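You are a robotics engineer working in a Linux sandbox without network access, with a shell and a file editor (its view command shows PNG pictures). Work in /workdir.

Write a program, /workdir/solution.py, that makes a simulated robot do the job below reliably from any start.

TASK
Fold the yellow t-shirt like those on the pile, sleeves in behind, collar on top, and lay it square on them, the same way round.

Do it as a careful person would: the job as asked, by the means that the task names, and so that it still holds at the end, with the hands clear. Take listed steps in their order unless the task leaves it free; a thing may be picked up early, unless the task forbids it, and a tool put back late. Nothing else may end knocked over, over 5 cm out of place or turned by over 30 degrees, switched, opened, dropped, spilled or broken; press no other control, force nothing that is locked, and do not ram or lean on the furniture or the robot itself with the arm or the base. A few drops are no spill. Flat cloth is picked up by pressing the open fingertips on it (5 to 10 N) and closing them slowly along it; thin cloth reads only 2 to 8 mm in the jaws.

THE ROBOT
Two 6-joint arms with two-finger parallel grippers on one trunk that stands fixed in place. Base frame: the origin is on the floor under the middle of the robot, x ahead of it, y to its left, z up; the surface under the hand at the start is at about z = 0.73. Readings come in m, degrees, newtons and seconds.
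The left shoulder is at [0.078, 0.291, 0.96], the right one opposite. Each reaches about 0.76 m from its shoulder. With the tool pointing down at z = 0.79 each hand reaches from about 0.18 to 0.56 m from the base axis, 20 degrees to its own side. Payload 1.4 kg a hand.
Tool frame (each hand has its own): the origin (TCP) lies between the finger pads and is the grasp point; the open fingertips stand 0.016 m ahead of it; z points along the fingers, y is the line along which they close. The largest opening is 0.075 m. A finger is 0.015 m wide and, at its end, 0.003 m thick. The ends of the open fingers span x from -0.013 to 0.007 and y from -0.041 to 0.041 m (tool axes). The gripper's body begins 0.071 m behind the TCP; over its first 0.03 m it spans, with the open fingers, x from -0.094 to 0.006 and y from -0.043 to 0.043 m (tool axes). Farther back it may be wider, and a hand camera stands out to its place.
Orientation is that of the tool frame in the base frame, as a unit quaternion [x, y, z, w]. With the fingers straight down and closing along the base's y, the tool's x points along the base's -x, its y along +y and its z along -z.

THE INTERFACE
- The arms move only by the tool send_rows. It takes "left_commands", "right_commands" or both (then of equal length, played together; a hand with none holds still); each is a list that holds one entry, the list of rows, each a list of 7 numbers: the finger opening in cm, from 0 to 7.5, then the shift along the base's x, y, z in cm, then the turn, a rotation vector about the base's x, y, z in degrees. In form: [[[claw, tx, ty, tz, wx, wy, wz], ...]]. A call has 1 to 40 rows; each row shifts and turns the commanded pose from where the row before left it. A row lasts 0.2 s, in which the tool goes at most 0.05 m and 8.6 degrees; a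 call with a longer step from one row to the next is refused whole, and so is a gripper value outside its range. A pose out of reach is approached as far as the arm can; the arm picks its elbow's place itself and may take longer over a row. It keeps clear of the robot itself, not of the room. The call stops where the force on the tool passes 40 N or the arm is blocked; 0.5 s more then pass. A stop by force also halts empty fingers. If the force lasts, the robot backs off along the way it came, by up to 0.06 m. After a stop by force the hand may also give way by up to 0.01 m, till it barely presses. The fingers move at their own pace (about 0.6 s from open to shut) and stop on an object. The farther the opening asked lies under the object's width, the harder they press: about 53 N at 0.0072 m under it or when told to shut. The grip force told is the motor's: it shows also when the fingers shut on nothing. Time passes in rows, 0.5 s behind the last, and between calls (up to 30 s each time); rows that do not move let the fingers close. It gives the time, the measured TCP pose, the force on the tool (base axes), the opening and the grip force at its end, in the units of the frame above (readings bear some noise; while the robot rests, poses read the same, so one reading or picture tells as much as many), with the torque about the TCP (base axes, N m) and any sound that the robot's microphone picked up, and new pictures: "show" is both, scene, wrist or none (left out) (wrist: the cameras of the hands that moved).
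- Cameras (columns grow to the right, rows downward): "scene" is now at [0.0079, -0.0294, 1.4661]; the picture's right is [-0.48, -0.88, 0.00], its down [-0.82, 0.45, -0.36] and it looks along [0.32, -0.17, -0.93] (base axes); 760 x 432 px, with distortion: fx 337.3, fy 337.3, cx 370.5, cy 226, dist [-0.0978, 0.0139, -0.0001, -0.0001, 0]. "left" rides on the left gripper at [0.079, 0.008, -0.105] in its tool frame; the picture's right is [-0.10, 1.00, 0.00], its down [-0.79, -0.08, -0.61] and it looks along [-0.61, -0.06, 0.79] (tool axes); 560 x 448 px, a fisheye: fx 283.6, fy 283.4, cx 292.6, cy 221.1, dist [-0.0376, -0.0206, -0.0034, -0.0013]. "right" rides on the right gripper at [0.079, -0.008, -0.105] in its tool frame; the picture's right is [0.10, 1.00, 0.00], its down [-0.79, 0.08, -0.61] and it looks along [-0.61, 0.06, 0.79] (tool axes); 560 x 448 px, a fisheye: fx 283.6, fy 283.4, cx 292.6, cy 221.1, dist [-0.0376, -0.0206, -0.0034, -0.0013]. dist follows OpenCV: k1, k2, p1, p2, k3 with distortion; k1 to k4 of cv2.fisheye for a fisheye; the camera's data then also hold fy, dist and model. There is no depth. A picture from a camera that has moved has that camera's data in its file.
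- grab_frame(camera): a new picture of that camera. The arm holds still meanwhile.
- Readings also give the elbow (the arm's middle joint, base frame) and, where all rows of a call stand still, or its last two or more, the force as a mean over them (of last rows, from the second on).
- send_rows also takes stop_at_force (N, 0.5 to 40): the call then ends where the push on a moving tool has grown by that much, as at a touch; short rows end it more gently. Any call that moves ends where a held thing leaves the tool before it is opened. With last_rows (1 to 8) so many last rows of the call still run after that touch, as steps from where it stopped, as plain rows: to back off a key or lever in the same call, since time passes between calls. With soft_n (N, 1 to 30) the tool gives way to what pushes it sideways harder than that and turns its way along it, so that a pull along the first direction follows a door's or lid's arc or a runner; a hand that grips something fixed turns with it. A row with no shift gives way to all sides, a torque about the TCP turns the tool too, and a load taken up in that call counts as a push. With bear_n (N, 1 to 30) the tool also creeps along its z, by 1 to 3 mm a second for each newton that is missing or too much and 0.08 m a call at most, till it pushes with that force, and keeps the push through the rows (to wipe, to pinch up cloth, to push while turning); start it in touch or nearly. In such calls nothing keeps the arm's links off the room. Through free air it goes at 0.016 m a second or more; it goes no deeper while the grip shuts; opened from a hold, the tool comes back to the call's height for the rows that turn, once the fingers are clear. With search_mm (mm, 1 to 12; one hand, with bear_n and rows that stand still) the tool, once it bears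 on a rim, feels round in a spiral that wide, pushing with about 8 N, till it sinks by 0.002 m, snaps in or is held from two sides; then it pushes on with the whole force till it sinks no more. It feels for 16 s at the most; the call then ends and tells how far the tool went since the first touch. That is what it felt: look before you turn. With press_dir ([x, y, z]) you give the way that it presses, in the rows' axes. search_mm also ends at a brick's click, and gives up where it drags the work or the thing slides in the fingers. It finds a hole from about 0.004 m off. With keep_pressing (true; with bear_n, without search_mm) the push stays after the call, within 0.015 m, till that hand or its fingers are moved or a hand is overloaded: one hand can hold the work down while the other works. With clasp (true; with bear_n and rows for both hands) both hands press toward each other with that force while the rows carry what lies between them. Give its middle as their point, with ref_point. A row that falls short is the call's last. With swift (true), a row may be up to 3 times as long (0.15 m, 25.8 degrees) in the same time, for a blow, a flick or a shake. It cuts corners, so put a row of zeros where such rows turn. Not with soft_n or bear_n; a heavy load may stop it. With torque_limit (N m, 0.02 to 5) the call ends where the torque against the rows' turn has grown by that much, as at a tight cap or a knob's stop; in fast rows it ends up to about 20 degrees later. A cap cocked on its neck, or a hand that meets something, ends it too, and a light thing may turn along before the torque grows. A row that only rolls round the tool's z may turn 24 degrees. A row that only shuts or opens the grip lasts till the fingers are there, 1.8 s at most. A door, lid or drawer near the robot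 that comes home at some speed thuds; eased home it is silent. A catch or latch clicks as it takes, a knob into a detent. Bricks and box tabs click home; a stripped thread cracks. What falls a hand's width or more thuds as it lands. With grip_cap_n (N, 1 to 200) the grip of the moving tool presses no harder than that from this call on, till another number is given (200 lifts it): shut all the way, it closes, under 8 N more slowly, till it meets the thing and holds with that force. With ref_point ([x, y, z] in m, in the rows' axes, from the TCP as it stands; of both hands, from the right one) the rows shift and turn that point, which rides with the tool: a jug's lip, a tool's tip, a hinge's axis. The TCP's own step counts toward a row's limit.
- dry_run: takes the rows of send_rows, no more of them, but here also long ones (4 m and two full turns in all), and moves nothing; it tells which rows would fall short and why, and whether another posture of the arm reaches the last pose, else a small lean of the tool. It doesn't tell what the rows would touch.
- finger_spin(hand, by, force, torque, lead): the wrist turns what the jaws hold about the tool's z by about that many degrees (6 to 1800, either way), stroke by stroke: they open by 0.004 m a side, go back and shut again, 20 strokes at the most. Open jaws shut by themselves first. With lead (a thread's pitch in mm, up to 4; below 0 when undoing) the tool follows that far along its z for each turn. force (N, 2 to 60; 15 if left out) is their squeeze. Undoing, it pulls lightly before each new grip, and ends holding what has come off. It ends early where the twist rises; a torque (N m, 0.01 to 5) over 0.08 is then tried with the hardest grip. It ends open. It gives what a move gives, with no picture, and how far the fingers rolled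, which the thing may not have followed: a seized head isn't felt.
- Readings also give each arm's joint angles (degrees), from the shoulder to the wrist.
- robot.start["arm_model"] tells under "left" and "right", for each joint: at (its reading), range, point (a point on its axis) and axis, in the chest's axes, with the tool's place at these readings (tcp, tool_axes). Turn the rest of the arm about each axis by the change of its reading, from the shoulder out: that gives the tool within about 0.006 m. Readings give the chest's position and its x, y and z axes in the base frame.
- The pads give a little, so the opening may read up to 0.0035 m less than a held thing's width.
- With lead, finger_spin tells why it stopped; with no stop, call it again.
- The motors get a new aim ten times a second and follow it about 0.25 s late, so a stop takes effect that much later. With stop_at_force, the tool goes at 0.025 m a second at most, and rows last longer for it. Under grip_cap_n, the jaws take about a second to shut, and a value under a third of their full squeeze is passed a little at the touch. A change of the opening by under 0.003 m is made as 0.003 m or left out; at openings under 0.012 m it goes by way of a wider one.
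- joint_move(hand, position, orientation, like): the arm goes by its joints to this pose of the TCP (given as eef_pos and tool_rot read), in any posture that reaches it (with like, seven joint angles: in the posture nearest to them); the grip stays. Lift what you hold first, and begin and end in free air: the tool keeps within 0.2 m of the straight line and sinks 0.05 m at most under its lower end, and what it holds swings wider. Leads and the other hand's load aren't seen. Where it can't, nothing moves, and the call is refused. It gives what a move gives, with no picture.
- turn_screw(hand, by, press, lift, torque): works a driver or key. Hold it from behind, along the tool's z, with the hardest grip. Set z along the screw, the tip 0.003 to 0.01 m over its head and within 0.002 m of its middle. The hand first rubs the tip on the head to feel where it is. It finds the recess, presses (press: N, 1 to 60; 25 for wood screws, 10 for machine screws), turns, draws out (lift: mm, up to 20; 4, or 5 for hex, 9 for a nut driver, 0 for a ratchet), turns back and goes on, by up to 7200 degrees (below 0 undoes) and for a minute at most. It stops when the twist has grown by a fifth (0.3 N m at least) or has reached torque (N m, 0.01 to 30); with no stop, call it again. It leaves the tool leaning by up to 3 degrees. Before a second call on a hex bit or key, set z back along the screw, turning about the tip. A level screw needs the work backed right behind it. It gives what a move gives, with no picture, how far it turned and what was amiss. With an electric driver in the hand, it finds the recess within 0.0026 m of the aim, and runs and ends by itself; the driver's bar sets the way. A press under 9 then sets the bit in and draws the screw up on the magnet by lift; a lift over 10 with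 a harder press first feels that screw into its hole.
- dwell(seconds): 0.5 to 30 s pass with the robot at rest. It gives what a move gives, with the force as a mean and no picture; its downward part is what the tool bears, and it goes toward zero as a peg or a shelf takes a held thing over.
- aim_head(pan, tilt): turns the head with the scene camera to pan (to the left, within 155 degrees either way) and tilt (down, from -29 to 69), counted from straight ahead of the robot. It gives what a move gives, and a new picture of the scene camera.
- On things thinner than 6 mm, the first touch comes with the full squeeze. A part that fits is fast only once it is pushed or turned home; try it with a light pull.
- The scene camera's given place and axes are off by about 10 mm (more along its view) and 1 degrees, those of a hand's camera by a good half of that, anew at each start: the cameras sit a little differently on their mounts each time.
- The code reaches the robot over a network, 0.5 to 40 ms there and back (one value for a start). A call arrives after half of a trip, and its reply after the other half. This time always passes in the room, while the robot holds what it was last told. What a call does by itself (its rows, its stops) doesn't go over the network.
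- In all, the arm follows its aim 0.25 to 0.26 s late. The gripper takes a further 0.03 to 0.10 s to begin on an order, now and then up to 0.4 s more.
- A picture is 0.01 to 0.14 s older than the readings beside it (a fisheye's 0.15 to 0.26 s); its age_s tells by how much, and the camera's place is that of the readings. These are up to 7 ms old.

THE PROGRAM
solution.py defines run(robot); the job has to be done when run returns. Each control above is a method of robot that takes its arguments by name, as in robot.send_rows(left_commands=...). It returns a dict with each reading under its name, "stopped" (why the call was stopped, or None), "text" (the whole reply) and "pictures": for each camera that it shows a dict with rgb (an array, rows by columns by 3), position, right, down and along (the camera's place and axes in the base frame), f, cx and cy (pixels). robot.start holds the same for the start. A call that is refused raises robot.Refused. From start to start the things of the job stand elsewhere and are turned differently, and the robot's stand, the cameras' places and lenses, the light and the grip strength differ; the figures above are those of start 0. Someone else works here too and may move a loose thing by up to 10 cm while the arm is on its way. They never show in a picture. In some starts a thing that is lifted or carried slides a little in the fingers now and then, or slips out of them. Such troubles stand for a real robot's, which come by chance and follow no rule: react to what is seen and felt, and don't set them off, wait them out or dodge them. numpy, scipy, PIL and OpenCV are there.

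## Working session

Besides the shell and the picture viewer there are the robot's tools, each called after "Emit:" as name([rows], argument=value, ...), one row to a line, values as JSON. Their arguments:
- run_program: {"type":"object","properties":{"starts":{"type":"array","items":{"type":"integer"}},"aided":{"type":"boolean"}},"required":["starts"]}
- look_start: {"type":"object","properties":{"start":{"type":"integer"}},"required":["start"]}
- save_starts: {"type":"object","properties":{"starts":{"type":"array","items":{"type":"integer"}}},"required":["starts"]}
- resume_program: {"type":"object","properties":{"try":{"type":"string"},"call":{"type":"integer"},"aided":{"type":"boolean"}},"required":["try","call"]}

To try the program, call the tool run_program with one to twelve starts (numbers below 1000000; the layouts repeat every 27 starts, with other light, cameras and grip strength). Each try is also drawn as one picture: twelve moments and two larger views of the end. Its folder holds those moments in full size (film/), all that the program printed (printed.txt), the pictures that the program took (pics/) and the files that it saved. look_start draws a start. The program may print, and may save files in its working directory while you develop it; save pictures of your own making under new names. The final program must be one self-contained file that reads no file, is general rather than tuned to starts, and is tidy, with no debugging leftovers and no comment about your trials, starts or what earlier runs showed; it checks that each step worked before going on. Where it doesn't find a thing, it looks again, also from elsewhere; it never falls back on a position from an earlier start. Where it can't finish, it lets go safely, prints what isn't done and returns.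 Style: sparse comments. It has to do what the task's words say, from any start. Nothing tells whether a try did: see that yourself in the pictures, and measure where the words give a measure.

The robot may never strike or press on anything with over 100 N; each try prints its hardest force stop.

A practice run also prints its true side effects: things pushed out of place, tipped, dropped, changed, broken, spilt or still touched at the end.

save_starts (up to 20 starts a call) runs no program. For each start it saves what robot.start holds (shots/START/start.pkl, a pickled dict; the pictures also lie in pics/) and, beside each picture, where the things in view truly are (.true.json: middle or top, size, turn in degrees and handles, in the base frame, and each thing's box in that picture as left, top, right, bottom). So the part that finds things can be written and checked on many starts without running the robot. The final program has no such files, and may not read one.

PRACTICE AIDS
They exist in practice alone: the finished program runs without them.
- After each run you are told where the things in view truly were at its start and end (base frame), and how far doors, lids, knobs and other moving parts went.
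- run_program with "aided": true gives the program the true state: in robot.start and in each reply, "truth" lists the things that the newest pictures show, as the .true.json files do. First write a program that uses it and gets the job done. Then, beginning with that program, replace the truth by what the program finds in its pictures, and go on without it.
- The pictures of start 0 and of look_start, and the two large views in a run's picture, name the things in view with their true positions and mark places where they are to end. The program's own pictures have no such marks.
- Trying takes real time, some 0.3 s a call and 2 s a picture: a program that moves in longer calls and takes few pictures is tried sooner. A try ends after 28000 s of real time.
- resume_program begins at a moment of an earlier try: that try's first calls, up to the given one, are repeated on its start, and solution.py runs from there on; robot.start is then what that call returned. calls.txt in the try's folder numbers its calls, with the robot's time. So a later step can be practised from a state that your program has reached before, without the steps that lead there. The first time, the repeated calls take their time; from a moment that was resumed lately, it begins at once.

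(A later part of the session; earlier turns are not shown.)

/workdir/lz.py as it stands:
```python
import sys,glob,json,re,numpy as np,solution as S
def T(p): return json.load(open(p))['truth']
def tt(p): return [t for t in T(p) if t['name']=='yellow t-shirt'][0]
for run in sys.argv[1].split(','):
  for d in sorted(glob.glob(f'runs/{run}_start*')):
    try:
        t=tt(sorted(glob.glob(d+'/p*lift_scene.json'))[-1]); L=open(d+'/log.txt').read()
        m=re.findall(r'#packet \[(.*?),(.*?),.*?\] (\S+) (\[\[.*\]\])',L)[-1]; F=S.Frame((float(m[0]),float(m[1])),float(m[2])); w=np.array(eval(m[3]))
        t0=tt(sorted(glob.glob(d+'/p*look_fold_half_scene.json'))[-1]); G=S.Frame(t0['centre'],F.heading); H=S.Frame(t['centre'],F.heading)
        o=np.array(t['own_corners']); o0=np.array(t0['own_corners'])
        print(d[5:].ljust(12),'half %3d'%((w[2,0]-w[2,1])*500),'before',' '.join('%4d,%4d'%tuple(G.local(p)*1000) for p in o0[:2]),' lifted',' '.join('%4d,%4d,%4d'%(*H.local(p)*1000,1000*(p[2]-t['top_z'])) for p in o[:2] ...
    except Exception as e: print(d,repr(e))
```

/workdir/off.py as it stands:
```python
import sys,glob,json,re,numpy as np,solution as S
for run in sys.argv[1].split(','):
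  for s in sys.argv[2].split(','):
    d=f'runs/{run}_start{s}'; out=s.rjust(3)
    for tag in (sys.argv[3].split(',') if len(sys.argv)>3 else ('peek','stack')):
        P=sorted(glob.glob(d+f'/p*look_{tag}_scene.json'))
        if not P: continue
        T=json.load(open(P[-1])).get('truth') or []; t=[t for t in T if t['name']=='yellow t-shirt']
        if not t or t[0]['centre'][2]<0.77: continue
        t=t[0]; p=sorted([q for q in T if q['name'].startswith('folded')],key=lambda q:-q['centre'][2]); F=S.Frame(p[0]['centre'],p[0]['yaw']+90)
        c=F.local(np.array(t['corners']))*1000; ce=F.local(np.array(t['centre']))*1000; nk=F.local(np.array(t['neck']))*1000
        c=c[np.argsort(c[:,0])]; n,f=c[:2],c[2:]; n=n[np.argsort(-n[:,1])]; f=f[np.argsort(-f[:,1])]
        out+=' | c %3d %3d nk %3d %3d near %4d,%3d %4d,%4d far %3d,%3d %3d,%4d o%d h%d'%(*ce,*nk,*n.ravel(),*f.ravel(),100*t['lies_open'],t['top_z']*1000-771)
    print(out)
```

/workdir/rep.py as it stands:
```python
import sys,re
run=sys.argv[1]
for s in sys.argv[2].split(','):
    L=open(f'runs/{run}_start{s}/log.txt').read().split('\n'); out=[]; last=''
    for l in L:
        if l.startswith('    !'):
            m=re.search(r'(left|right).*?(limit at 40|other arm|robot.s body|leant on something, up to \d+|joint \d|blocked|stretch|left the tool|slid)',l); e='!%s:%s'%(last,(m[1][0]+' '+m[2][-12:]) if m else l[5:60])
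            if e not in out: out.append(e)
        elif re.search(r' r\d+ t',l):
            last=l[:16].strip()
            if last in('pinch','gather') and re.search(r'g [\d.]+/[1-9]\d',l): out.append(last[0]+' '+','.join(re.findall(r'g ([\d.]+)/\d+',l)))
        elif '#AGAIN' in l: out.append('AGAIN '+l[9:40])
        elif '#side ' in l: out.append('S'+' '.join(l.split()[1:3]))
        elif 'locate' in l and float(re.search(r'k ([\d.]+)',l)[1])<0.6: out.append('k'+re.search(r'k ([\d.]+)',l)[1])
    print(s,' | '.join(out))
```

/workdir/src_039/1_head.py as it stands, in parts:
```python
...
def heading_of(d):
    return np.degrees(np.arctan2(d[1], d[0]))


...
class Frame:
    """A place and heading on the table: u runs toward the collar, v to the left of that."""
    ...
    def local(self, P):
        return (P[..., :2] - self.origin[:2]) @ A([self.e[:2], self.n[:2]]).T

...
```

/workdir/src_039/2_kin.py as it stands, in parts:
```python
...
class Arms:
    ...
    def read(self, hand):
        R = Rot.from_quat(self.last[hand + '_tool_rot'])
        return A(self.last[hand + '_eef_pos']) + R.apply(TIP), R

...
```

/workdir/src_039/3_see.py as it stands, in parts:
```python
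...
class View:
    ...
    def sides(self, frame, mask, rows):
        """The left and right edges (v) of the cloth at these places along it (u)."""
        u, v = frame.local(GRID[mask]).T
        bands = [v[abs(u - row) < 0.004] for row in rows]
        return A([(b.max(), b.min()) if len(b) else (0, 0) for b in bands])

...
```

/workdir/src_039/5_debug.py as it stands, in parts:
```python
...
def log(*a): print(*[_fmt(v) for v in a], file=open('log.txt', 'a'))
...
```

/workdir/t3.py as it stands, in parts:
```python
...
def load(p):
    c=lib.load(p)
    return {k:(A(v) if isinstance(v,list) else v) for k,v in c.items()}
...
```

View /workdir/v/a.png

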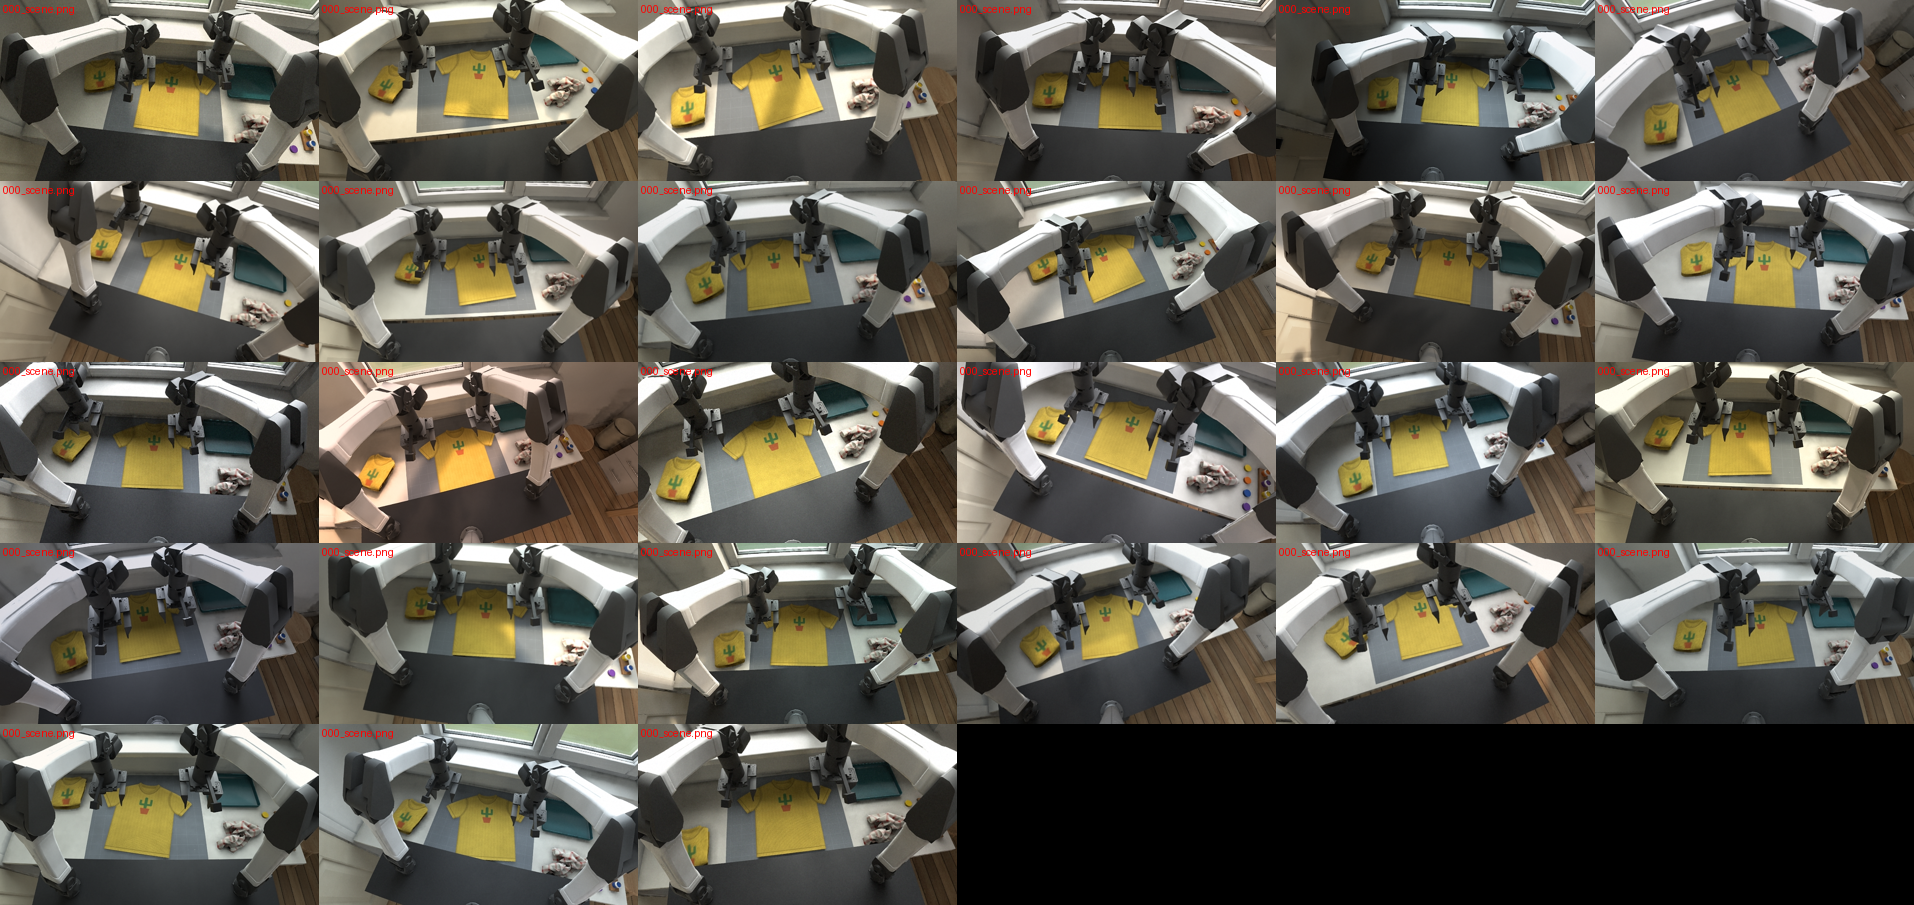

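Emit:
run_program(starts=[108,109,110,115,120,121,122,127,132,133,134,125], aided=true)

```text
start 108: the program ran to its end; ended at 166 s after 52 calls; force stops 0; side effects: none; picture: runs/042_start108/film.png
truly, at the start (base frame, m): yellow t-shirt middle [0.416, -0.025, 0.732], its own corners (two of the hem, then the upper outer ends) [[0.218, 0.134, 0.732], [0.204, -0.167, 0.732], [0.507, -0.26, 0.733], [0.527, 0.2, 0.733]], the middle of its top edge [0.596, -0.033, 0.732], 100% lying open; checked towel middle [0.256, -0.441, 0.752], its own corners [[0.225, -0.335, 0.731], [0.184, -0.404, 0.731], [0.321, -0.559, 0.731], [0.336, -0.385, 0.737]], 22% lying open; folded yellow t-shirt middle [0.483, 0.358, 0.76], turned -74.0 degrees; folded yellow t-shirt middle [0.475, 0.364, 0.74], turned -77.0 degrees; teal tray middle [0.522, -0.46, 0.742], turned -90.0 degrees
truly, at the end (base frame, m): yellow t-shirt middle [0.47, 0.323, 0.783], its own corners (two of the hem, then the upper outer ends) [[0.522, 0.366, 0.78], [0.399, 0.282, 0.749], [0.488, 0.313, 0.772], [0.513, 0.34, 0.772]], the middle of its top edge [0.581, 0.338, 0.772], 30% lying open; checked towel middle [0.256, -0.441, 0.752], its own corners [[0.225, -0.335, 0.731], [0.184, -0.404, 0.731], [0.321, -0.559, 0.731], [0.336, -0.385, 0.737]], 22% lying open; folded yellow t-shirt middle [0.497, 0.325, 0.76], turned -78.0 degrees; folded yellow t-shirt middle [0.49, 0.332, 0.74], turned -81.0 degrees; teal tray middle [0.522, -0.46, 0.742], turned -90.0 degrees
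truly, parts that move: second window handle turns from 0 (shut) to 90 (open) degrees: 0 at the start, 0 to 0 on the way, 0 at the end

start 109: the program ran to its end; ended at 148 s after 48 calls; force stops 0; side effects: none; picture: runs/042_start109/film.png
truly, at the start (base frame, m): yellow t-shirt middle [0.476, -0.083, 0.732], its own corners (two of the hem, then the upper outer ends) [[0.302, 0.102, 0.732], [0.247, -0.194, 0.732], [0.533, -0.328, 0.733], [0.617, 0.125, 0.733]], the middle of its top edge [0.653, -0.116, 0.732], 100% lying open; folded yellow t-shirt middle [0.499, 0.364, 0.76], turned -117.0 degrees; folded yellow t-shirt middle [0.491, 0.371, 0.74], turned -119.0 degrees; checked towel middle [0.356, -0.492, 0.752], its own corners [[0.325, -0.385, 0.731], [0.284, -0.454, 0.731], [0.421, -0.609, 0.731], [0.436, -0.435, 0.737]], 22% lying open
truly, at the end (base frame, m): yellow t-shirt middle [0.498, 0.367, 0.784], its own corners (two of the hem, then the upper outer ends) [[0.563, 0.379, 0.777], [0.523, 0.317, 0.78], [0.564, 0.361, 0.779], [0.552, 0.334, 0.772]], the middle of its top edge [0.593, 0.314, 0.765], 31% lying open; folded yellow t-shirt middle [0.498, 0.362, 0.76], turned -117.0 degrees; checked towel middle [0.356, -0.492, 0.752], its own corners [[0.325, -0.385, 0.731], [0.284, -0.454, 0.731], [0.421, -0.609, 0.731], [0.436, -0.435, 0.737]], 22% lying open; folded yellow t-shirt middle [0.49, 0.37, 0.74], turned -120.0 degrees
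truly, parts that move: door lever turns from 0 (shut) to 40 (open) degrees: -0 at the start, -0 to -0 on the way, -0 at the end

start 110: the program ran to its end; ended at 173 s after 56 calls; force stops 0; side effects: none; picture: runs/042_start110/film.png
truly, at the start (base frame, m): yellow t-shirt middle [0.426, 0.018, 0.732], its own corners (two of the hem, then the upper outer ends) [[0.195, 0.125, 0.732], [0.255, -0.17, 0.732], [0.57, -0.188, 0.733], [0.479, 0.263, 0.733]], the middle of its top edge [0.602, 0.053, 0.732], 100% lying open; folded yellow t-shirt middle [0.348, 0.448, 0.76], turned -83.0 degrees; folded yellow t-shirt middle [0.342, 0.455, 0.74], turned -86.0 degrees; checked towel middle [0.306, -0.391, 0.752], its own corners [[0.275, -0.285, 0.731], [0.234, -0.354, 0.731], [0.371, -0.509, 0.731], [0.386, -0.335, 0.737]], 22% lying open; teal tray middle [0.572, -0.41, 0.742], turned -90.0 degrees
truly, at the end (base frame, m): yellow t-shirt middle [0.352, 0.461, 0.782], its own corners (two of the hem, then the upper outer ends) [[0.397, 0.526, 0.778], [0.414, 0.436, 0.777], [0.406, 0.487, 0.772], [0.427, 0.458, 0.777]], the middle of its top edge [0.465, 0.474, 0.762], 33% lying open; checked towel middle [0.306, -0.391, 0.752], its own corners [[0.275, -0.285, 0.731], [0.234, -0.354, 0.731], [0.371, -0.509, 0.731], [0.386, -0.335, 0.737]], 22% lying open; folded yellow t-shirt middle [0.359, 0.445, 0.76], turned -80.0 degrees; folded yellow t-shirt middle [0.353, 0.448, 0.74], turned -82.0 degrees; teal tray middle [0.572, -0.41, 0.742], turned -90.0 degrees
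truly, parts that move: door lever turns from 0 (shut) to 40 (open) degrees: -0 at the start, -0 to -0 on the way, -0 at the end

start 115: the program ran to its end; ended at 138 s after 48 calls; force stops 0; side effects: none; picture: runs/042_start115/film.png
truly, at the start (base frame, m): yellow t-shirt middle [0.492, -0.072, 0.732], its own corners (two of the hem, then the upper outer ends) [[0.271, 0.054, 0.732], [0.306, -0.245, 0.732], [0.619, -0.289, 0.733], [0.565, 0.169, 0.733]], the middle of its top edge [0.671, -0.051, 0.732], 100% lying open; folded yellow t-shirt middle [0.512, 0.317, 0.76], turned -104.0 degrees; folded yellow t-shirt middle [0.505, 0.323, 0.74], turned -107.0 degrees; checked towel middle [0.356, -0.492, 0.752], its own corners [[0.325, -0.385, 0.731], [0.284, -0.454, 0.731], [0.421, -0.609, 0.731], [0.436, -0.435, 0.737]], 22% lying open
truly, at the end (base frame, m): yellow t-shirt middle [0.512, 0.314, 0.784], its own corners (two of the hem, then the upper outer ends) [[0.572, 0.33, 0.778], [0.551, 0.276, 0.78], [0.551, 0.305, 0.776], [0.566, 0.307, 0.778]], the middle of its top edge [0.611, 0.276, 0.769], 30% lying open; checked towel middle [0.356, -0.492, 0.752], its own corners [[0.325, -0.385, 0.731], [0.284, -0.454, 0.731], [0.421, -0.609, 0.731], [0.436, -0.435, 0.737]], 22% lying open; folded yellow t-shirt middle [0.512, 0.317, 0.76], turned -104.0 degrees; folded yellow t-shirt middle [0.505, 0.322, 0.74], turned -107.0 degrees
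truly, parts that move: door lever turns from 0 (shut) to 40 (open) degrees: -0 at the start, -0 to -0 on the way, -0 at the end

start 120: the program ran to its end; ended at 174 s after 56 calls; force stops 0; side effects: none; picture: runs/042_start120/film.png
truly, at the start (base frame, m): yellow t-shirt middle [0.406, 0.053, 0.732], its own corners (two of the hem, then the upper outer ends) [[0.195, 0.195, 0.732], [0.208, -0.106, 0.732], [0.517, -0.173, 0.733], [0.497, 0.287, 0.733]], the middle of its top edge [0.586, 0.061, 0.732], 100% lying open; folded yellow t-shirt middle [0.414, 0.509, 0.76], turned -110.0 degrees; folded yellow t-shirt middle [0.406, 0.515, 0.74], turned -113.0 degrees; checked towel middle [0.256, -0.341, 0.752], its own corners [[0.225, -0.235, 0.731], [0.184, -0.304, 0.731], [0.321, -0.459, 0.731], [0.336, -0.285, 0.737]], 22% lying open; teal tray middle [0.522, -0.36, 0.742], turned -90.0 degrees
truly, at the end (base frame, m): yellow t-shirt middle [0.394, 0.477, 0.784], its own corners (two of the hem, then the upper outer ends) [[0.449, 0.516, 0.775], [0.44, 0.414, 0.781], [0.445, 0.454, 0.772], [0.43, 0.479, 0.772]], the middle of its top edge [0.503, 0.444, 0.761], 31% lying open; checked towel middle [0.256, -0.341, 0.752], its own corners [[0.225, -0.235, 0.731], [0.184, -0.304, 0.731], [0.321, -0.459, 0.731], [0.336, -0.285, 0.737]], 22% lying open; folded yellow t-shirt middle [0.401, 0.479, 0.76], turned -107.0 degrees; teal tray middle [0.522, -0.36, 0.742], turned -90.0 degrees; folded yellow t-shirt middle [0.393, 0.482, 0.74], turned -109.0 degrees
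truly, parts that move: second window handle turns from 0 (shut) to 90 (open) degrees: 0 at the start, 0 to 0 on the way, 0 at the end

start 121: the program ran to its end; ended at 168 s after 56 calls; force stops 0; side effects: none; picture: runs/042_start121/film.png
truly, at the start (base frame, m): yellow t-shirt middle [0.381, -0.046, 0.732], its own corners (two of the hem, then the upper outer ends) [[0.178, 0.107, 0.732], [0.174, -0.194, 0.733], [0.479, -0.278, 0.733], [0.485, 0.183, 0.733]], the middle of its top edge [0.561, -0.048, 0.732], 100% lying open; checked towel middle [0.306, -0.441, 0.752], its own corners [[0.275, -0.335, 0.731], [0.234, -0.404, 0.731], [0.371, -0.559, 0.731], [0.386, -0.385, 0.737]], 22% lying open; folded yellow t-shirt middle [0.394, 0.434, 0.76], turned -121.0 degrees; teal tray middle [0.572, -0.46, 0.742], turned -90.0 degrees; folded yellow t-shirt middle [0.385, 0.444, 0.74], turned -124.0 degrees
truly, at the end (base frame, m): yellow t-shirt middle [0.373, 0.424, 0.787], its own corners (two of the hem, then the upper outer ends) [[0.423, 0.445, 0.779], [0.388, 0.398, 0.789], [0.422, 0.42, 0.772], [0.431, 0.444, 0.798]], the middle of its top edge [0.445, 0.378, 0.772], 26% lying open; checked towel middle [0.306, -0.441, 0.752], its own corners [[0.275, -0.335, 0.731], [0.234, -0.404, 0.731], [0.371, -0.559, 0.731], [0.386, -0.385, 0.737]], 22% lying open; folded yellow t-shirt middle [0.377, 0.412, 0.76], turned -123.0 degrees; folded yellow t-shirt middle [0.368, 0.421, 0.74], turned -125.0 degrees; teal tray middle [0.572, -0.46, 0.742], turned -90.0 degrees

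start 122: the program ran to its end; ended at 142 s after 48 calls; force stops 0; side effects: none; picture: runs/042_start122/film.png
truly, at the start (base frame, m): yellow t-shirt middle [0.385, -0.056, 0.732], its own corners (two of the hem, then the upper outer ends) [[0.176, 0.089, 0.732], [0.184, -0.212, 0.732], [0.492, -0.284, 0.733], [0.48, 0.177, 0.733]], the middle of its top edge [0.565, -0.051, 0.732], 100% lying open; folded yellow t-shirt middle [0.381, 0.391, 0.76], turned -115.0 degrees; folded yellow t-shirt middle [0.373, 0.398, 0.74], turned -118.0 degrees; checked towel middle [0.306, -0.441, 0.752], its own corners [[0.275, -0.335, 0.731], [0.234, -0.404, 0.731], [0.371, -0.559, 0.731], [0.386, -0.385, 0.737]], 22% lying open
truly, at the end (base frame, m): yellow t-shirt middle [0.384, 0.397, 0.783], its own corners (two of the hem, then the upper outer ends) [[0.46, 0.41, 0.775], [0.408, 0.317, 0.776], [0.454, 0.385, 0.778], [0.43, 0.364, 0.777]], the middle of its top edge [0.481, 0.352, 0.764], 30% lying open; folded yellow t-shirt middle [0.381, 0.391, 0.76], turned -115.0 degrees; folded yellow t-shirt middle [0.373, 0.397, 0.74], turned -118.0 degrees; checked towel middle [0.306, -0.441, 0.752], its own corners [[0.275, -0.335, 0.731], [0.234, -0.404, 0.731], [0.371, -0.559, 0.731], [0.386, -0.385, 0.737]], 22% lying open; teal tray middle [0.572, -0.46, 0.742], turned -90.0 degrees
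truly, parts that move: second window handle turns from 0 (shut) to 90 (open) degrees: 0 at the start, 0 to 0 on the way, 0 at the end

start 127: the program ran to its end; ended at 154 s after 55 calls; force stops 0; side effects: none; picture: runs/042_start127/film.png
truly, at the start (base frame, m): yellow t-shirt middle [0.409, 0.01, 0.732], its own corners (two of the hem, then the upper outer ends) [[0.198, 0.152, 0.732], [0.21, -0.149, 0.732], [0.519, -0.216, 0.733], [0.501, 0.244, 0.733]], the middle of its top edge [0.589, 0.017, 0.732], 100% lying open; folded yellow t-shirt middle [0.468, 0.353, 0.76], turned -84.0 degrees; folded yellow t-shirt middle [0.462, 0.359, 0.74], turned -86.0 degrees; checked towel middle [0.256, -0.441, 0.752], its own corners [[0.225, -0.335, 0.731], [0.184, -0.404, 0.731], [0.321, -0.559, 0.731], [0.336, -0.385, 0.737]], 22% lying open; teal tray middle [0.522, -0.46, 0.742], turned -90.0 degrees
truly, at the end (base frame, m): yellow t-shirt middle [0.46, 0.324, 0.786], its own corners (two of the hem, then the upper outer ends) [[0.497, 0.367, 0.787], [0.502, 0.279, 0.775], [0.527, 0.352, 0.78], [0.497, 0.314, 0.772]], the middle of its top edge [0.546, 0.325, 0.772], 28% lying open; folded yellow t-shirt middle [0.469, 0.32, 0.76], turned -90.0 degrees; checked towel middle [0.256, -0.441, 0.752], its own corners [[0.225, -0.335, 0.731], [0.184, -0.404, 0.731], [0.321, -0.559, 0.731], [0.336, -0.385, 0.737]], 22% lying open; folded yellow t-shirt middle [0.463, 0.324, 0.74], turned -93.0 degrees; teal tray middle [0.522, -0.46, 0.742], turned -90.0 degrees
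truly, parts that move: second window handle turns from 0 (shut) to 90 (open) degrees: 0 at the start, 0 to 0 on the way, 0 at the end

start 132: the program ran to its end; ended at 202 s after 60 calls; force stops 1, the hardest at 40 N; side effects: none; picture: runs/042_start132/film.png
truly, at the start (base frame, m): yellow t-shirt middle [0.424, 0.062, 0.732], its own corners (two of the hem, then the upper outer ends) [[0.242, 0.24, 0.732], [0.2, -0.058, 0.732], [0.491, -0.18, 0.733], [0.556, 0.276, 0.733]], the middle of its top edge [0.602, 0.037, 0.732], 100% lying open; checked towel middle [0.306, -0.391, 0.752], its own corners [[0.275, -0.285, 0.731], [0.234, -0.354, 0.731], [0.371, -0.509, 0.731], [0.386, -0.335, 0.737]], 22% lying open; folded yellow t-shirt middle [0.551, 0.469, 0.76], turned -88.0 degrees; folded yellow t-shirt middle [0.545, 0.473, 0.74], turned -90.0 degrees
truly, at the end (base frame, m): yellow t-shirt middle [0.55, 0.462, 0.784], its own corners (two of the hem, then the upper outer ends) [[0.617, 0.504, 0.779], [0.619, 0.439, 0.777], [0.592, 0.491, 0.776], [0.596, 0.458, 0.78]], the middle of its top edge [0.658, 0.478, 0.769], 30% lying open; checked towel middle [0.306, -0.391, 0.752], its own corners [[0.275, -0.285, 0.731], [0.234, -0.354, 0.731], [0.371, -0.509, 0.731], [0.386, -0.335, 0.737]], 22% lying open; folded yellow t-shirt middle [0.556, 0.458, 0.76], turned -81.0 degrees; folded yellow t-shirt middle [0.55, 0.457, 0.74], turned -86.0 degrees; teal tray middle [0.572, -0.41, 0.742], turned -90.0 degrees
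truly, parts that move: second window handle turns from 0 (shut) to 90 (open) degrees: 0 at the start, 0 to 0 on the way, 0 at the end

start 133: the program ran to its end; ended at 157 s after 52 calls; force stops 0; side effects: none; picture: runs/042_start133/film.png
truly, at the start (base frame, m): yellow t-shirt middle [0.394, 0.031, 0.732], its own corners (two of the hem, then the upper outer ends) [[0.166, 0.144, 0.732], [0.217, -0.152, 0.732], [0.532, -0.179, 0.733], [0.454, 0.275, 0.733]], the middle of its top edge [0.571, 0.061, 0.732], 100% lying open; folded yellow t-shirt middle [0.331, 0.464, 0.76], turned -102.0 degrees; folded yellow t-shirt middle [0.323, 0.47, 0.74], turned -104.0 degrees; checked towel middle [0.256, -0.391, 0.752], its own corners [[0.225, -0.285, 0.731], [0.184, -0.354, 0.731], [0.321, -0.509, 0.731], [0.336, -0.335, 0.737]], 22% lying open; teal tray middle [0.522, -0.41, 0.742], turned -90.0 degrees
truly, at the end (base frame, m): yellow t-shirt middle [0.308, 0.431, 0.784], its own corners (two of the hem, then the upper outer ends) [[0.353, 0.516, 0.782], [0.364, 0.394, 0.777], [0.364, 0.426, 0.772], [0.363, 0.402, 0.786]], the middle of its top edge [0.417, 0.417, 0.772], 32% lying open; checked towel middle [0.256, -0.391, 0.752], its own corners [[0.225, -0.285, 0.731], [0.184, -0.354, 0.731], [0.321, -0.509, 0.731], [0.336, -0.335, 0.737]], 22% lying open; folded yellow t-shirt middle [0.317, 0.437, 0.76], turned -104.0 degrees; folded yellow t-shirt middle [0.309, 0.442, 0.74], turned -107.0 degrees; teal tray middle [0.522, -0.41, 0.742], turned -90.0 degrees
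truly, parts that move: second window handle turns from 0 (shut) to 90 (open) degrees: 0 at the start, 0 to 0 on the way, 0 at the end

start 134: the program ran to its end; ended at 143 s after 48 calls; force stops 0; side effects: none; picture: runs/042_start134/film.png
truly, at the start (base frame, m): yellow t-shirt middle [0.406, -0.012, 0.732], its own corners (two of the hem, then the upper outer ends) [[0.201, 0.139, 0.732], [0.201, -0.162, 0.732], [0.506, -0.243, 0.733], [0.507, 0.218, 0.733]], the middle of its top edge [0.586, -0.013, 0.732], 100% lying open; folded yellow t-shirt middle [0.273, 0.429, 0.76], turned -83.0 degrees; folded yellow t-shirt middle [0.266, 0.435, 0.74], turned -86.0 degrees; checked towel middle [0.256, -0.441, 0.752], its own corners [[0.225, -0.335, 0.731], [0.184, -0.404, 0.731], [0.321, -0.559, 0.731], [0.336, -0.385, 0.737]], 22% lying open
truly, at the end (base frame, m): yellow t-shirt middle [0.269, 0.423, 0.784], its own corners (two of the hem, then the upper outer ends) [[0.337, 0.462, 0.772], [0.316, 0.392, 0.779], [0.322, 0.456, 0.781], [0.317, 0.382, 0.782]], the middle of its top edge [0.38, 0.424, 0.766], 29% lying open; folded yellow t-shirt middle [0.273, 0.428, 0.76], turned -84.0 degrees; folded yellow t-shirt middle [0.267, 0.434, 0.74], turned -86.0 degrees; checked towel middle [0.256, -0.441, 0.752], its own corners [[0.225, -0.335, 0.731], [0.184, -0.404, 0.731], [0.321, -0.559, 0.731], [0.336, -0.385, 0.737]], 22% lying open; teal tray middle [0.522, -0.46, 0.742], turned -90.0 degrees
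truly, parts that move: second window handle turns from 0 (shut) to 90 (open) degrees: 0 at the start, 0 to 0 on the way, 0 at the end

start 125: the program ran to its end; ended at 179 s after 57 calls; force stops 0; side effects: none; picture: runs/042_start125/film.png
truly, at the start (base frame, m): yellow t-shirt middle [0.472, 0.069, 0.732], its own corners (two of the hem, then the upper outer ends) [[0.259, 0.208, 0.732], [0.276, -0.093, 0.732], [0.586, -0.155, 0.733], [0.559, 0.305, 0.733]], the middle of its top edge [0.652, 0.08, 0.732], 100% lying open; checked towel middle [0.357, -0.391, 0.752], its own corners [[0.325, -0.285, 0.731], [0.284, -0.354, 0.731], [0.421, -0.508, 0.731], [0.436, -0.335, 0.737]], 22% lying open
truly, at the end (base frame, m): yellow t-shirt middle [0.501, 0.491, 0.775], its own corners (two of the hem, then the upper outer ends) [[0.562, 0.53, 0.763], [0.561, 0.48, 0.778], [0.556, 0.499, 0.777], [0.567, 0.461, 0.783]], the middle of its top edge [0.611, 0.465, 0.765], 29% lying open; checked towel middle [0.357, -0.391, 0.752], its own corners [[0.325, -0.285, 0.731], [0.284, -0.354, 0.731], [0.421, -0.508, 0.731], [0.436, -0.335, 0.737]], 22% lying open; folded yellow t-shirt middle [0.498, 0.445, 0.76], turned -103.0 degrees; folded yellow t-shirt middle [0.49, 0.448, 0.74], turned -104.0 degrees; teal tray middle [0.622, -0.41, 0.742], turned -90.0 degrees
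Not done: the shirt does not lie square on the pile
```

```bash
cd /workdir; S=108,109,110,115,120,121,122,127,132,133,134,125; python3 off.py 042 $S; python3 rep.py 042 $S; python3 lz.py 042; python3 hs.py 042 1 | head -13; python3 pp.py 042 $S look_fold_half_scene,inspect_left
```

```text
108 | c -24   3 nk  82  -5 near  -92, 90 -123, -56 far  86, 74  82, -95 o28 h48 | c -26   3 nk  84  -4 near  -99, 89 -124, -55 far  88, 74  93, -89 o30 h37
109 | c  -2   4 nk 103   1 near  -82, 85  -95, -72 far  79,103  92, -84 o30 h46 | c  -2   4 nk 106   0 near  -75, 91  -95, -72 far  81,103  95, -85 o31 h44
110 | c  -5  11 nk 103   9 near  -89, 90  -90, -71 far  72,108  87, -85 o30 h53 | c  -4  13 nk 106   9 near  -91, 90  -90, -71 far  78,108  94, -84 o32 h44
115 | c   0  -2 nk 105 -12 near  -75, 78  -84, -76 far  80,100  96, -99 o30 h47 | c   0  -2 nk 105 -15 near  -78, 77  -84, -76 far  86, 96  97,-102 o30 h42
120 | c  -5  -3 nk 107  -1 near -103, 62  -79, -86 far  93, 84 100, -86 o31 h40 | c  -6  -5 nk 108  -5 near -101, 61  -76, -93 far  89, 88 101, -90 o32 h41
121 | c -10   7 nk  69   7 near  -97, 80  -97, -76 far  79,100  60, -72 o26 h48 | c -10   7 nk  73   5 near  -96, 79  -97, -76 far  84, 96  60, -78 o26 h47
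122 | c   0   6 nk 107   8 near  -80, 93  -85, -68 far  82,101 100, -77 o28 h45 | c   0   6 nk 107   6 near  -82, 93  -85, -68 far  80,108 101, -79 o30 h38
127 | c  -8   4 nk  75   6 near  -92, 87  -89, -84 far  77, 98  77, -78 o26 h60 | c  -8   4 nk  77   5 near  -95, 86  -90, -85 far  81, 94  79, -80 o28 h50
132 | c  -5   0 nk  98   0 near  -87, 77  -92, -79 far  83, 85  85, -85 o28 h43 | c  -6   0 nk 101  -1 near  -88, 77  -92, -79 far  89, 85  81, -95 o28 h37
133 | c  -7  -7 nk  96   7 near -119, 34  -52,-101 far  55, 94  98, -86 o30 h43 | c  -7  -7 nk 101   4 near -119, 34  -54,-102 far  72, 87  99, -89 o32 h43
134 | c  -4  -3 nk 104 -13 near  -81, 81  -94, -64 far  97, 73  81, -98 o28 h39 | c  -4  -4 nk 105 -15 near  -81, 81  -94, -64 far 100, 71  83, -99 o28 h36
125 | c  -7  28 nk 102  21 near -108, 96  -76, -61 far  77,115 113, -28 o28 h33 | c  -7  36 nk 105  39 near -112, 97  -74, -58 far  85,115  95, -46 o30 h31
108 S1 right | S-1 left | p 4.5 | p 6.6,6.9 | g 8.4,7.5
109 S1 right | S-1 left | p 3.8 | p 2.6 | p 7.0,7.6 | g 6.8,8.4
110 S-1 left | p 3.5 | S1 right | p 3.8 | p 6.6,7.0 | !stack:r stretch | g 8.0,7.3
115 S1 right | p 3.8 | S-1 left | p 4.1 | p 3.1 | p 7.0,6.7 | g 8.4,8.6
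120 S-1 left | p 4.2 | S1 right | p 4.6 | p 3.8 | p 6.8,7.2 | g 6.8,8.7
121 S1 right | p 3.4 | S-1 left | p 2.7 | p 3.8 | p 6.8,7.2 | g 8.4,7.6
122 S1 right | p 3.8 | S-1 left | p 2.6 | p 7.5,7.5 | g 8.4,8.7
127 S1 right | p 4.2 | p 3.6 | S-1 left | p 1.8 | p 3.6 | p 3.3 | p 6.6,6.9 | g 7.5,8.1
132 S-1 left | p 3.6 | S1 right | p 4.3 | p 3.9 | p 6.7,6.5 | g 7.0,7.3 | !push_pile:l limit at 40
133 S-1 left | p 3.0 | p 3.3 | S1 right | p 4.6 | p 4.0 | p 7.3,6.6 | g 6.3,7.9
134 S1 right | p 3.8 | p 4.1 | S-1 left | p 2.7 | p 7.6,7.3 | g 7.6,7.6
125 S-1 left | p 3.6 | S1 right | p 3.0 | k0.59 | p 7.2,7.0 | !stack:r stretch | g 8.6,7.6
042_start108 half  93 before   42,  53   28, -31  lifted   36,  34, -36   37,  39,-161  cz -71
042_start109 half  92 before   57,  28   49, -38  lifted   45,  39, -56   37, -30, -39  cz -46
042_start110 half  94 before   50,  60   58, -37  lifted   49,  52, -29   46, -37, -60  cz -54
042_start115 half  93 before   55,  23   52, -30  lifted   50,  28, -43   42, -24, -46  cz -42
042_start120 half  89 before   32,  53   68, -44  lifted   25,  47, -26   60, -38, -29  cz -48
042_start121 half  84 before   30,  43   32, -12  lifted   19,  40, -38   22, -13, -51  cz -53
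042_start122 half  92 before   69,  33   49, -64  lifted   61,  36, -43   46, -52, -31  cz -46
042_start125 half  98 before   49,  55   62,  -5  lifted   47,  42, -37   51,  -9, -73  cz -59
042_start127 half  89 before   31,  43   45, -49  lifted   30,  38, -42   36, -45, -51  cz -52
042_start132 half  88 before   69,  36   65, -33  lifted   66,  44, -45   59, -30, -45  cz -45
042_start133 half 101 before   28,  95   67, -24  lifted   17,  70, -12   59, -26, -49  cz -43
042_start134 half  83 before   69,  31   46, -35  lifted   68,  34, -43   40, -29, -40  cz -43
042_start108     1   150   177     1    25     8    -1   306    32   283   -26    -4   156   198   131    51   120   -34     0    -5
042_start109     1   163   163    -4    25     6   -27   304    22   286   -21    -4   157   190   150    25   141   -41    -4    -9
042_start110    -1   162   169     3    18     1   -26   282    16   306   -38     0   154   193   142    62   148   -34     2     1
042_start115     1   158   172     0    20     3   -11   281    -9   296    -3    -9   162   199   139    21   134   -32    -6   -15
042_start120    -1   156   161    -1     8    -3   -27   281    16   275    50    -4   155   176   124    49   144   -52     9    -3
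042_start121     1   137   162    -5    11    27    20   318    22   285    44     0   145   183   118    45   120   -11    10    -8
042_start122     1   159   166    -3    22     2   -14   309    19   300   -46    -1   151   188   154    34   139   -65     4     0
042_start125    -1   161   180     0    18     1   -24   294    -1   307   -31     5   162   201   139    58   149    -3    10     0
042_start127     1   161   176    -1    25     3   -12   313    29   299   -38    -4   156   186   124    38   134   -55     4    -9
042_start132    -1   158   165    -6    35     1   -24   295    26   296   -13     8   157   180   156    35   152   -34    -5     3
042_start133    -1   156   179    -5    26     1   -21   290     4   294   -40     5   147   200   133    95   154   -29    16     5
042_start134     1   158   167    -3    15     2   -12   304    25   290   -48     0   135   170   158    32   138   -35    -6    -1
042          first  hemW   shW   hLu   hLv   hRu   hRv   sRu   sRv   sLu   sLv    nk nearW  farW   pLu   pLv   pRu   pRv  fold    nk
```

View /workdir/v/a.png

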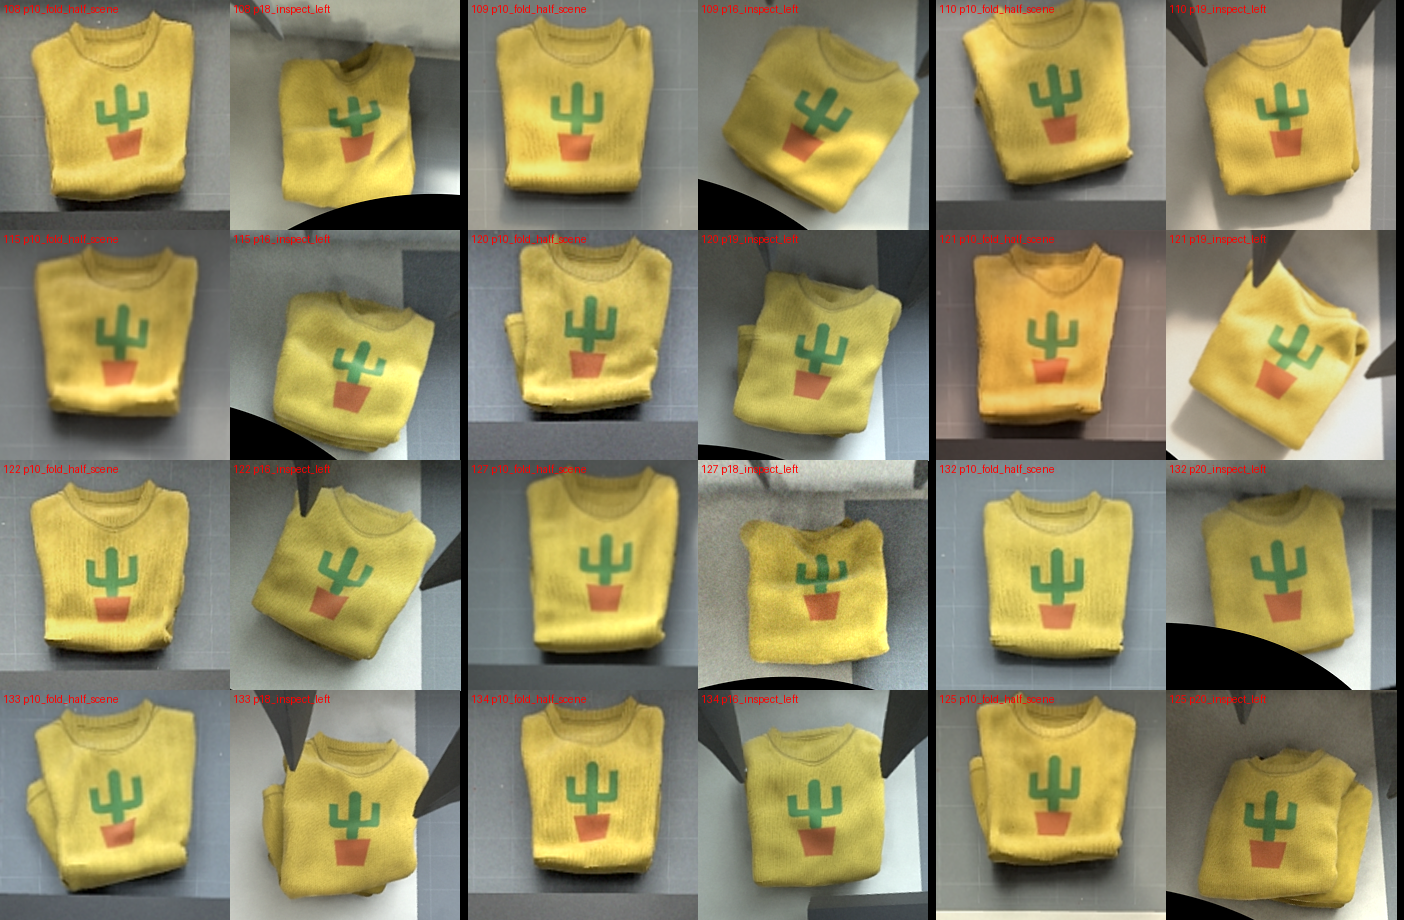

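```bash
cd /workdir && cat > hf.py <<'E'
import sys,glob,json,re,numpy as np,solution as S
def tt(p): return [t for t in json.load(open(p))['truth'] if t['name']=='yellow t-shirt'][0]
def srt(F,t):
    q=F.local(np.array(t['corners']))*1000; q=q[np.argsort(q[:,0])]; a,f=q[:2],q[2:]
    return np.r_[a[np.argsort(-a[:,1])],f[np.argsort(-f[:,1])]]
X=[]
for run in sys.argv[1].split(','):
  for d in sorted(glob.glob(f'runs/{run}_start*')):
    try: a=tt(sorted(glob.glob(d+'/p*look_fold_side_scene.json'))[-1]); b=tt(sorted(glob.glob(d+'/p*look_fold_half_scene.json'))[-1])
    except Exception: continue
    T=open(d+'/log.txt').read(); first=int(re.findall(r'#side (\S+)',T)[0])
    m=re.search(r'#strip \[(.*?),(.*?),.*?\] (\S+) (.*)',T); E=S.Frame((float(m[1]),float(m[2])),float(m[3])); sides=np.array(eval(m[4]))*1000
    ah,be,bh=[float(v)*1000 for v in re.search(r'#half (\S+) (\S+) (\S+)',T).groups()]
    c=np.array(a['corners']); c=c[np.argsort(c[:,0])]; n=c[:2].mean(0); F=S.Frame(n,S.heading_of(c[2:].mean(0)-n))
    c0,c1=srt(F,a),srt(F,b); o0=F.local(np.array(a['own_corners']))*1000; o1=F.local(np.array(b['own_corners']))*1000
    k0=F.local(np.array(a['neck']))*1000; k1=F.local(np.array(b['neck']))*1000
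    near=c1[:2].mean(0)
    X.append([int(run),int(d.split('start')[1]),first,E.origin[0]*1000,E.origin[1]*1000,E.heading,E.heading-F.heading,ah,be,bh,c0[1,0]-c0[0,0],sides[0].mean(),sides[2].mean(),sides[4].mean(),
      o0[0,1],o0[1,1],o1[0,1],o1[1,1],o1[0,0]-near[0],o1[1,0]-near[0],c1[1,0]-c1[0,0],near[1],c1[2:,1].mean(),k1[1]-k0[1],k1[0]-near[0],k1[0]-k0[0],near[0]])
X=np.array(X); N='run s first x y head eh ahead bend behind hemsk m0 m2 m4 hLv0 hRv0 hLv1 hRv1 hLu hRu fold nearv farv dnkv len dnku nearu'.split()
print(' '.join(n.rjust(5) for n in N))
for x in X[np.lexsort((X[:,1]%27,X[:,2]))]: print(' '.join('%5d'%round(v) for v in x))
for f in (-1,1):
    Y=X[X[:,2]==f]; print(' '.join('%5.1f'%v if abs(v)<99 else '%5d'%v for v in Y.mean(0))); print(' '.join('%5.1f'%v for v in Y.std(0)))
np.save('v/hf.npy',X)
E
python3 hf.py 035,039,042
```

```text
  run     s first     x     y  head    eh ahead  bend behind hemsk    m0    m2    m4  hLv0  hRv0  hLv1  hRv1   hLu   hRu  fold nearv  farv  dnkv   len  dnku nearu
   35     2    -1   417     4     6    -1   150    55   130     0    -2     0     2    35   -30    50   -51   160   154    -2     3    10     3   186  -157    30
   39     2    -1   415     3     6     0   150    55   130    -2     2    -2     1    14   -19    41   -19   147   162    10    -5    -5    -4   194  -157    24
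   42   110    -1   406     0     9     0   150    55   130    -5     2     0     2    18   -26    59   -38   142   149     3    -4    -3    -2   209  -155     8
   35    12    -1   369    13    -2    -1   150    55   130     1     4    -1     4    32   -18    76   -44   148   158     9    -8     8    11   195  -152    27
   39    12    -1   362    15    -6    -2   150    66   119     1     0    -1     6    33   -28    53   -26   134   145    11    -3     8    11   210  -143    16
   42   120    -1   380     4    -1     0   150    59   126    -5     7    -1     2     9   -27    39   -64   125   144     8   -10   -12   -11   200  -155    18
   42   125    -1   456     8    -2    -1   150    55   130    -1     2     0     2    19   -24    55    -6   138   149    13    -5    -3    -8   200  -149    24
   35    19    -1   372    -2    -4     0   150    55   130     1     2     0     2    49   -27    99   -19   141   154    14    -3     7     2   201  -139    31
   39    19    -1   370    -2    -4     0   150    55   130     4    -2     0     0    23   -12    55    -6   145   145    17    -3    13    10   206  -150    20
   42   132    -1   393     8    -3     0   150    55   130     0     1     0     2    36   -25    42   -29   155   153     2    -1     7     1   194  -157    22
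   42   133    -1   364     6     4    -1   150    55   130    -2     2     0     2    27   -21    92   -32   131   155    20    -6    -1    -1   208  -148    17
   35     0     1   364     8    -4    -1   150    58   127     2    -2     0     1    10     1    49    -8   147   131     6     0    22    28   206  -150    20
   39     0     1   373    -5    -4    -1   150    55   130     0     0    -1    -1    41    -7    95   -37   125   147    20     2    27    25   200  -148    26
   42   108     1   363     0    -4     0   150    55   130     2    -3     0     0    25    -2    58   -29   128   122    10    -2    10    11   212  -152     9
   42   109     1   438    -3    -3    -1   150    55   130    11    -3     1     0    26   -28    30   -37   149   143     1     0     6     1   208  -150    13
   35     4     1   357   -25     2    -1   150    55   130     9    -2     0     2    34   -13    63   -26   145   152     0     7    -2    -1   197  -144    32
   39     4     1   351   -16    -1    -2   150    55   130     7   -12     1     0    44   -11    51   -37   147   126   -12    16    16     8   204  -152    14
   35     7     1   445    -8    -1    -2   150    55   130    -3    -4     1    -2    25   -18    45   -56   139   141     9     1     2    11   195  -146    26
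   39     7     1   435    -9    -1    -1   150    55   130     8    -4     1    -1    26   -21    69   -19   139   144     5     4     5     5   204  -150    12
   42   115     1   461    -2    -1    -1   150    55   130     4    -3     1     0    21   -11    27   -27   139   135    -8     6     5    -2   195  -150    21
   35     9     1   415   -44     3     0   150    55   130     6    -2     1     0    26   -27    58   -69   149   144    -5     5     1     6   199  -145    24
   39     9     1   403   -35     2     0   150    55   130     7    -6     0     0    21   -16    46   -25   151   127    -8     6     9    16   212  -143    16
   35    13     1   365     1    -2     0   150    55   130     0    -1     0     0    14    -9    46   -22   141   155     8    -4    -1    -6   197  -146    31
   39    13     1   367    -3    -3     0   150    55   130     1    -3     0     1    17     3    51   -35   142   140    11     0     6    -8   208  -152    13
   42   121     1   353     0    -4     0   150    81   104    11     0     0     2    12    20    42   -15   118   121    13    -6    -2   -10   212  -132    32
   42   122     1   376   -10     1     0   150    55   130     8    -3     1     0    23   -15    33   -65   156   138    -1     4    -2     0   197  -161    16
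   35    16     1   434    -5     1    -1   150    55   130     6    -2     2     1    26   -15    49   -37   164   155    -1    -4    -5    10   191  -150    32
   39    16     1   429    -5     1     0   150    55   130     7    -2     0     0    24   -17    48   -61   148   136    -4     3     6     7   194  -154    28
   35    18     1   414     2     2    -1   150    55   130     1    -3     0     1    40   -19    62   -22   139   150    18     2    17    19   188  -150    32
   39    18     1   409    -3     1    -1   150    55   130     1    -2     0     0    19   -16    61    -8   139   159    16     3    20    19   199  -158    16
   42   127     1   364     3    -3    -1   150    64   121     3    -1     1     1    26   -13    39   -54   123   135     8    -2     2    -3   216  -135    24
   35    20     1   381    -3    -1    -1   150    55   130     3    -2     0     1    26   -16    59   -26   152   168     6     2     6    -4   192  -152    26
   39    20     1   377    -5    -2     0   150    55   130     8     1     0     1    21     5    65    -8   146   146    16    -9    26    23   200  -152    20
   35    23     1   388   -10    -2     0   150    55   130    11     1     0     1    34   -12    86   -31   126   141    24    -2     5     6   210  -151    13
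   39    23     1   394    -7    -3    -1   149    55   130     1    -4     0     1    43   -39    82   -50   146   140    -8     1    -6    -7   198  -156    20
   42   134     1   383   -12     0    -1   150    55   130     2    -1     0     1    15   -12    34   -33   158   139    -7     3     2     1   206  -150    19
 39.3  62.4  -1.0   391   5.2   0.2  -0.6   150  56.4   128  -0.8   1.7  -0.5   2.2  26.7 -23.5  60.1 -30.4   142   151   9.4  -4.2   2.6   1.2   200  -151  21.6
  2.9  56.8   0.0  28.1   5.3   4.8   0.6   0.0   3.3   3.3   2.6   2.3   0.6   1.5  11.0   5.1  19.6  17.2   9.7   5.6   6.3   3.1   7.4   7.0   7.3   5.7   6.4
 38.4  42.2   1.0   393  -7.8  -1.0  -0.8   149  56.5   128   4.7  -2.5   0.4   0.4  25.5 -12.3  53.9 -33.5   142   141   4.7   1.5   7.2   6.2   201  -149  21.4
  2.8  48.8   0.0  31.8  11.4   2.1   0.7   0.2   5.3   5.3   3.9   2.5   0.7   0.9   9.2  11.6  16.6  17.2  11.0  11.2   9.7   4.8   9.1  10.6   7.4   6.2   7.2
```

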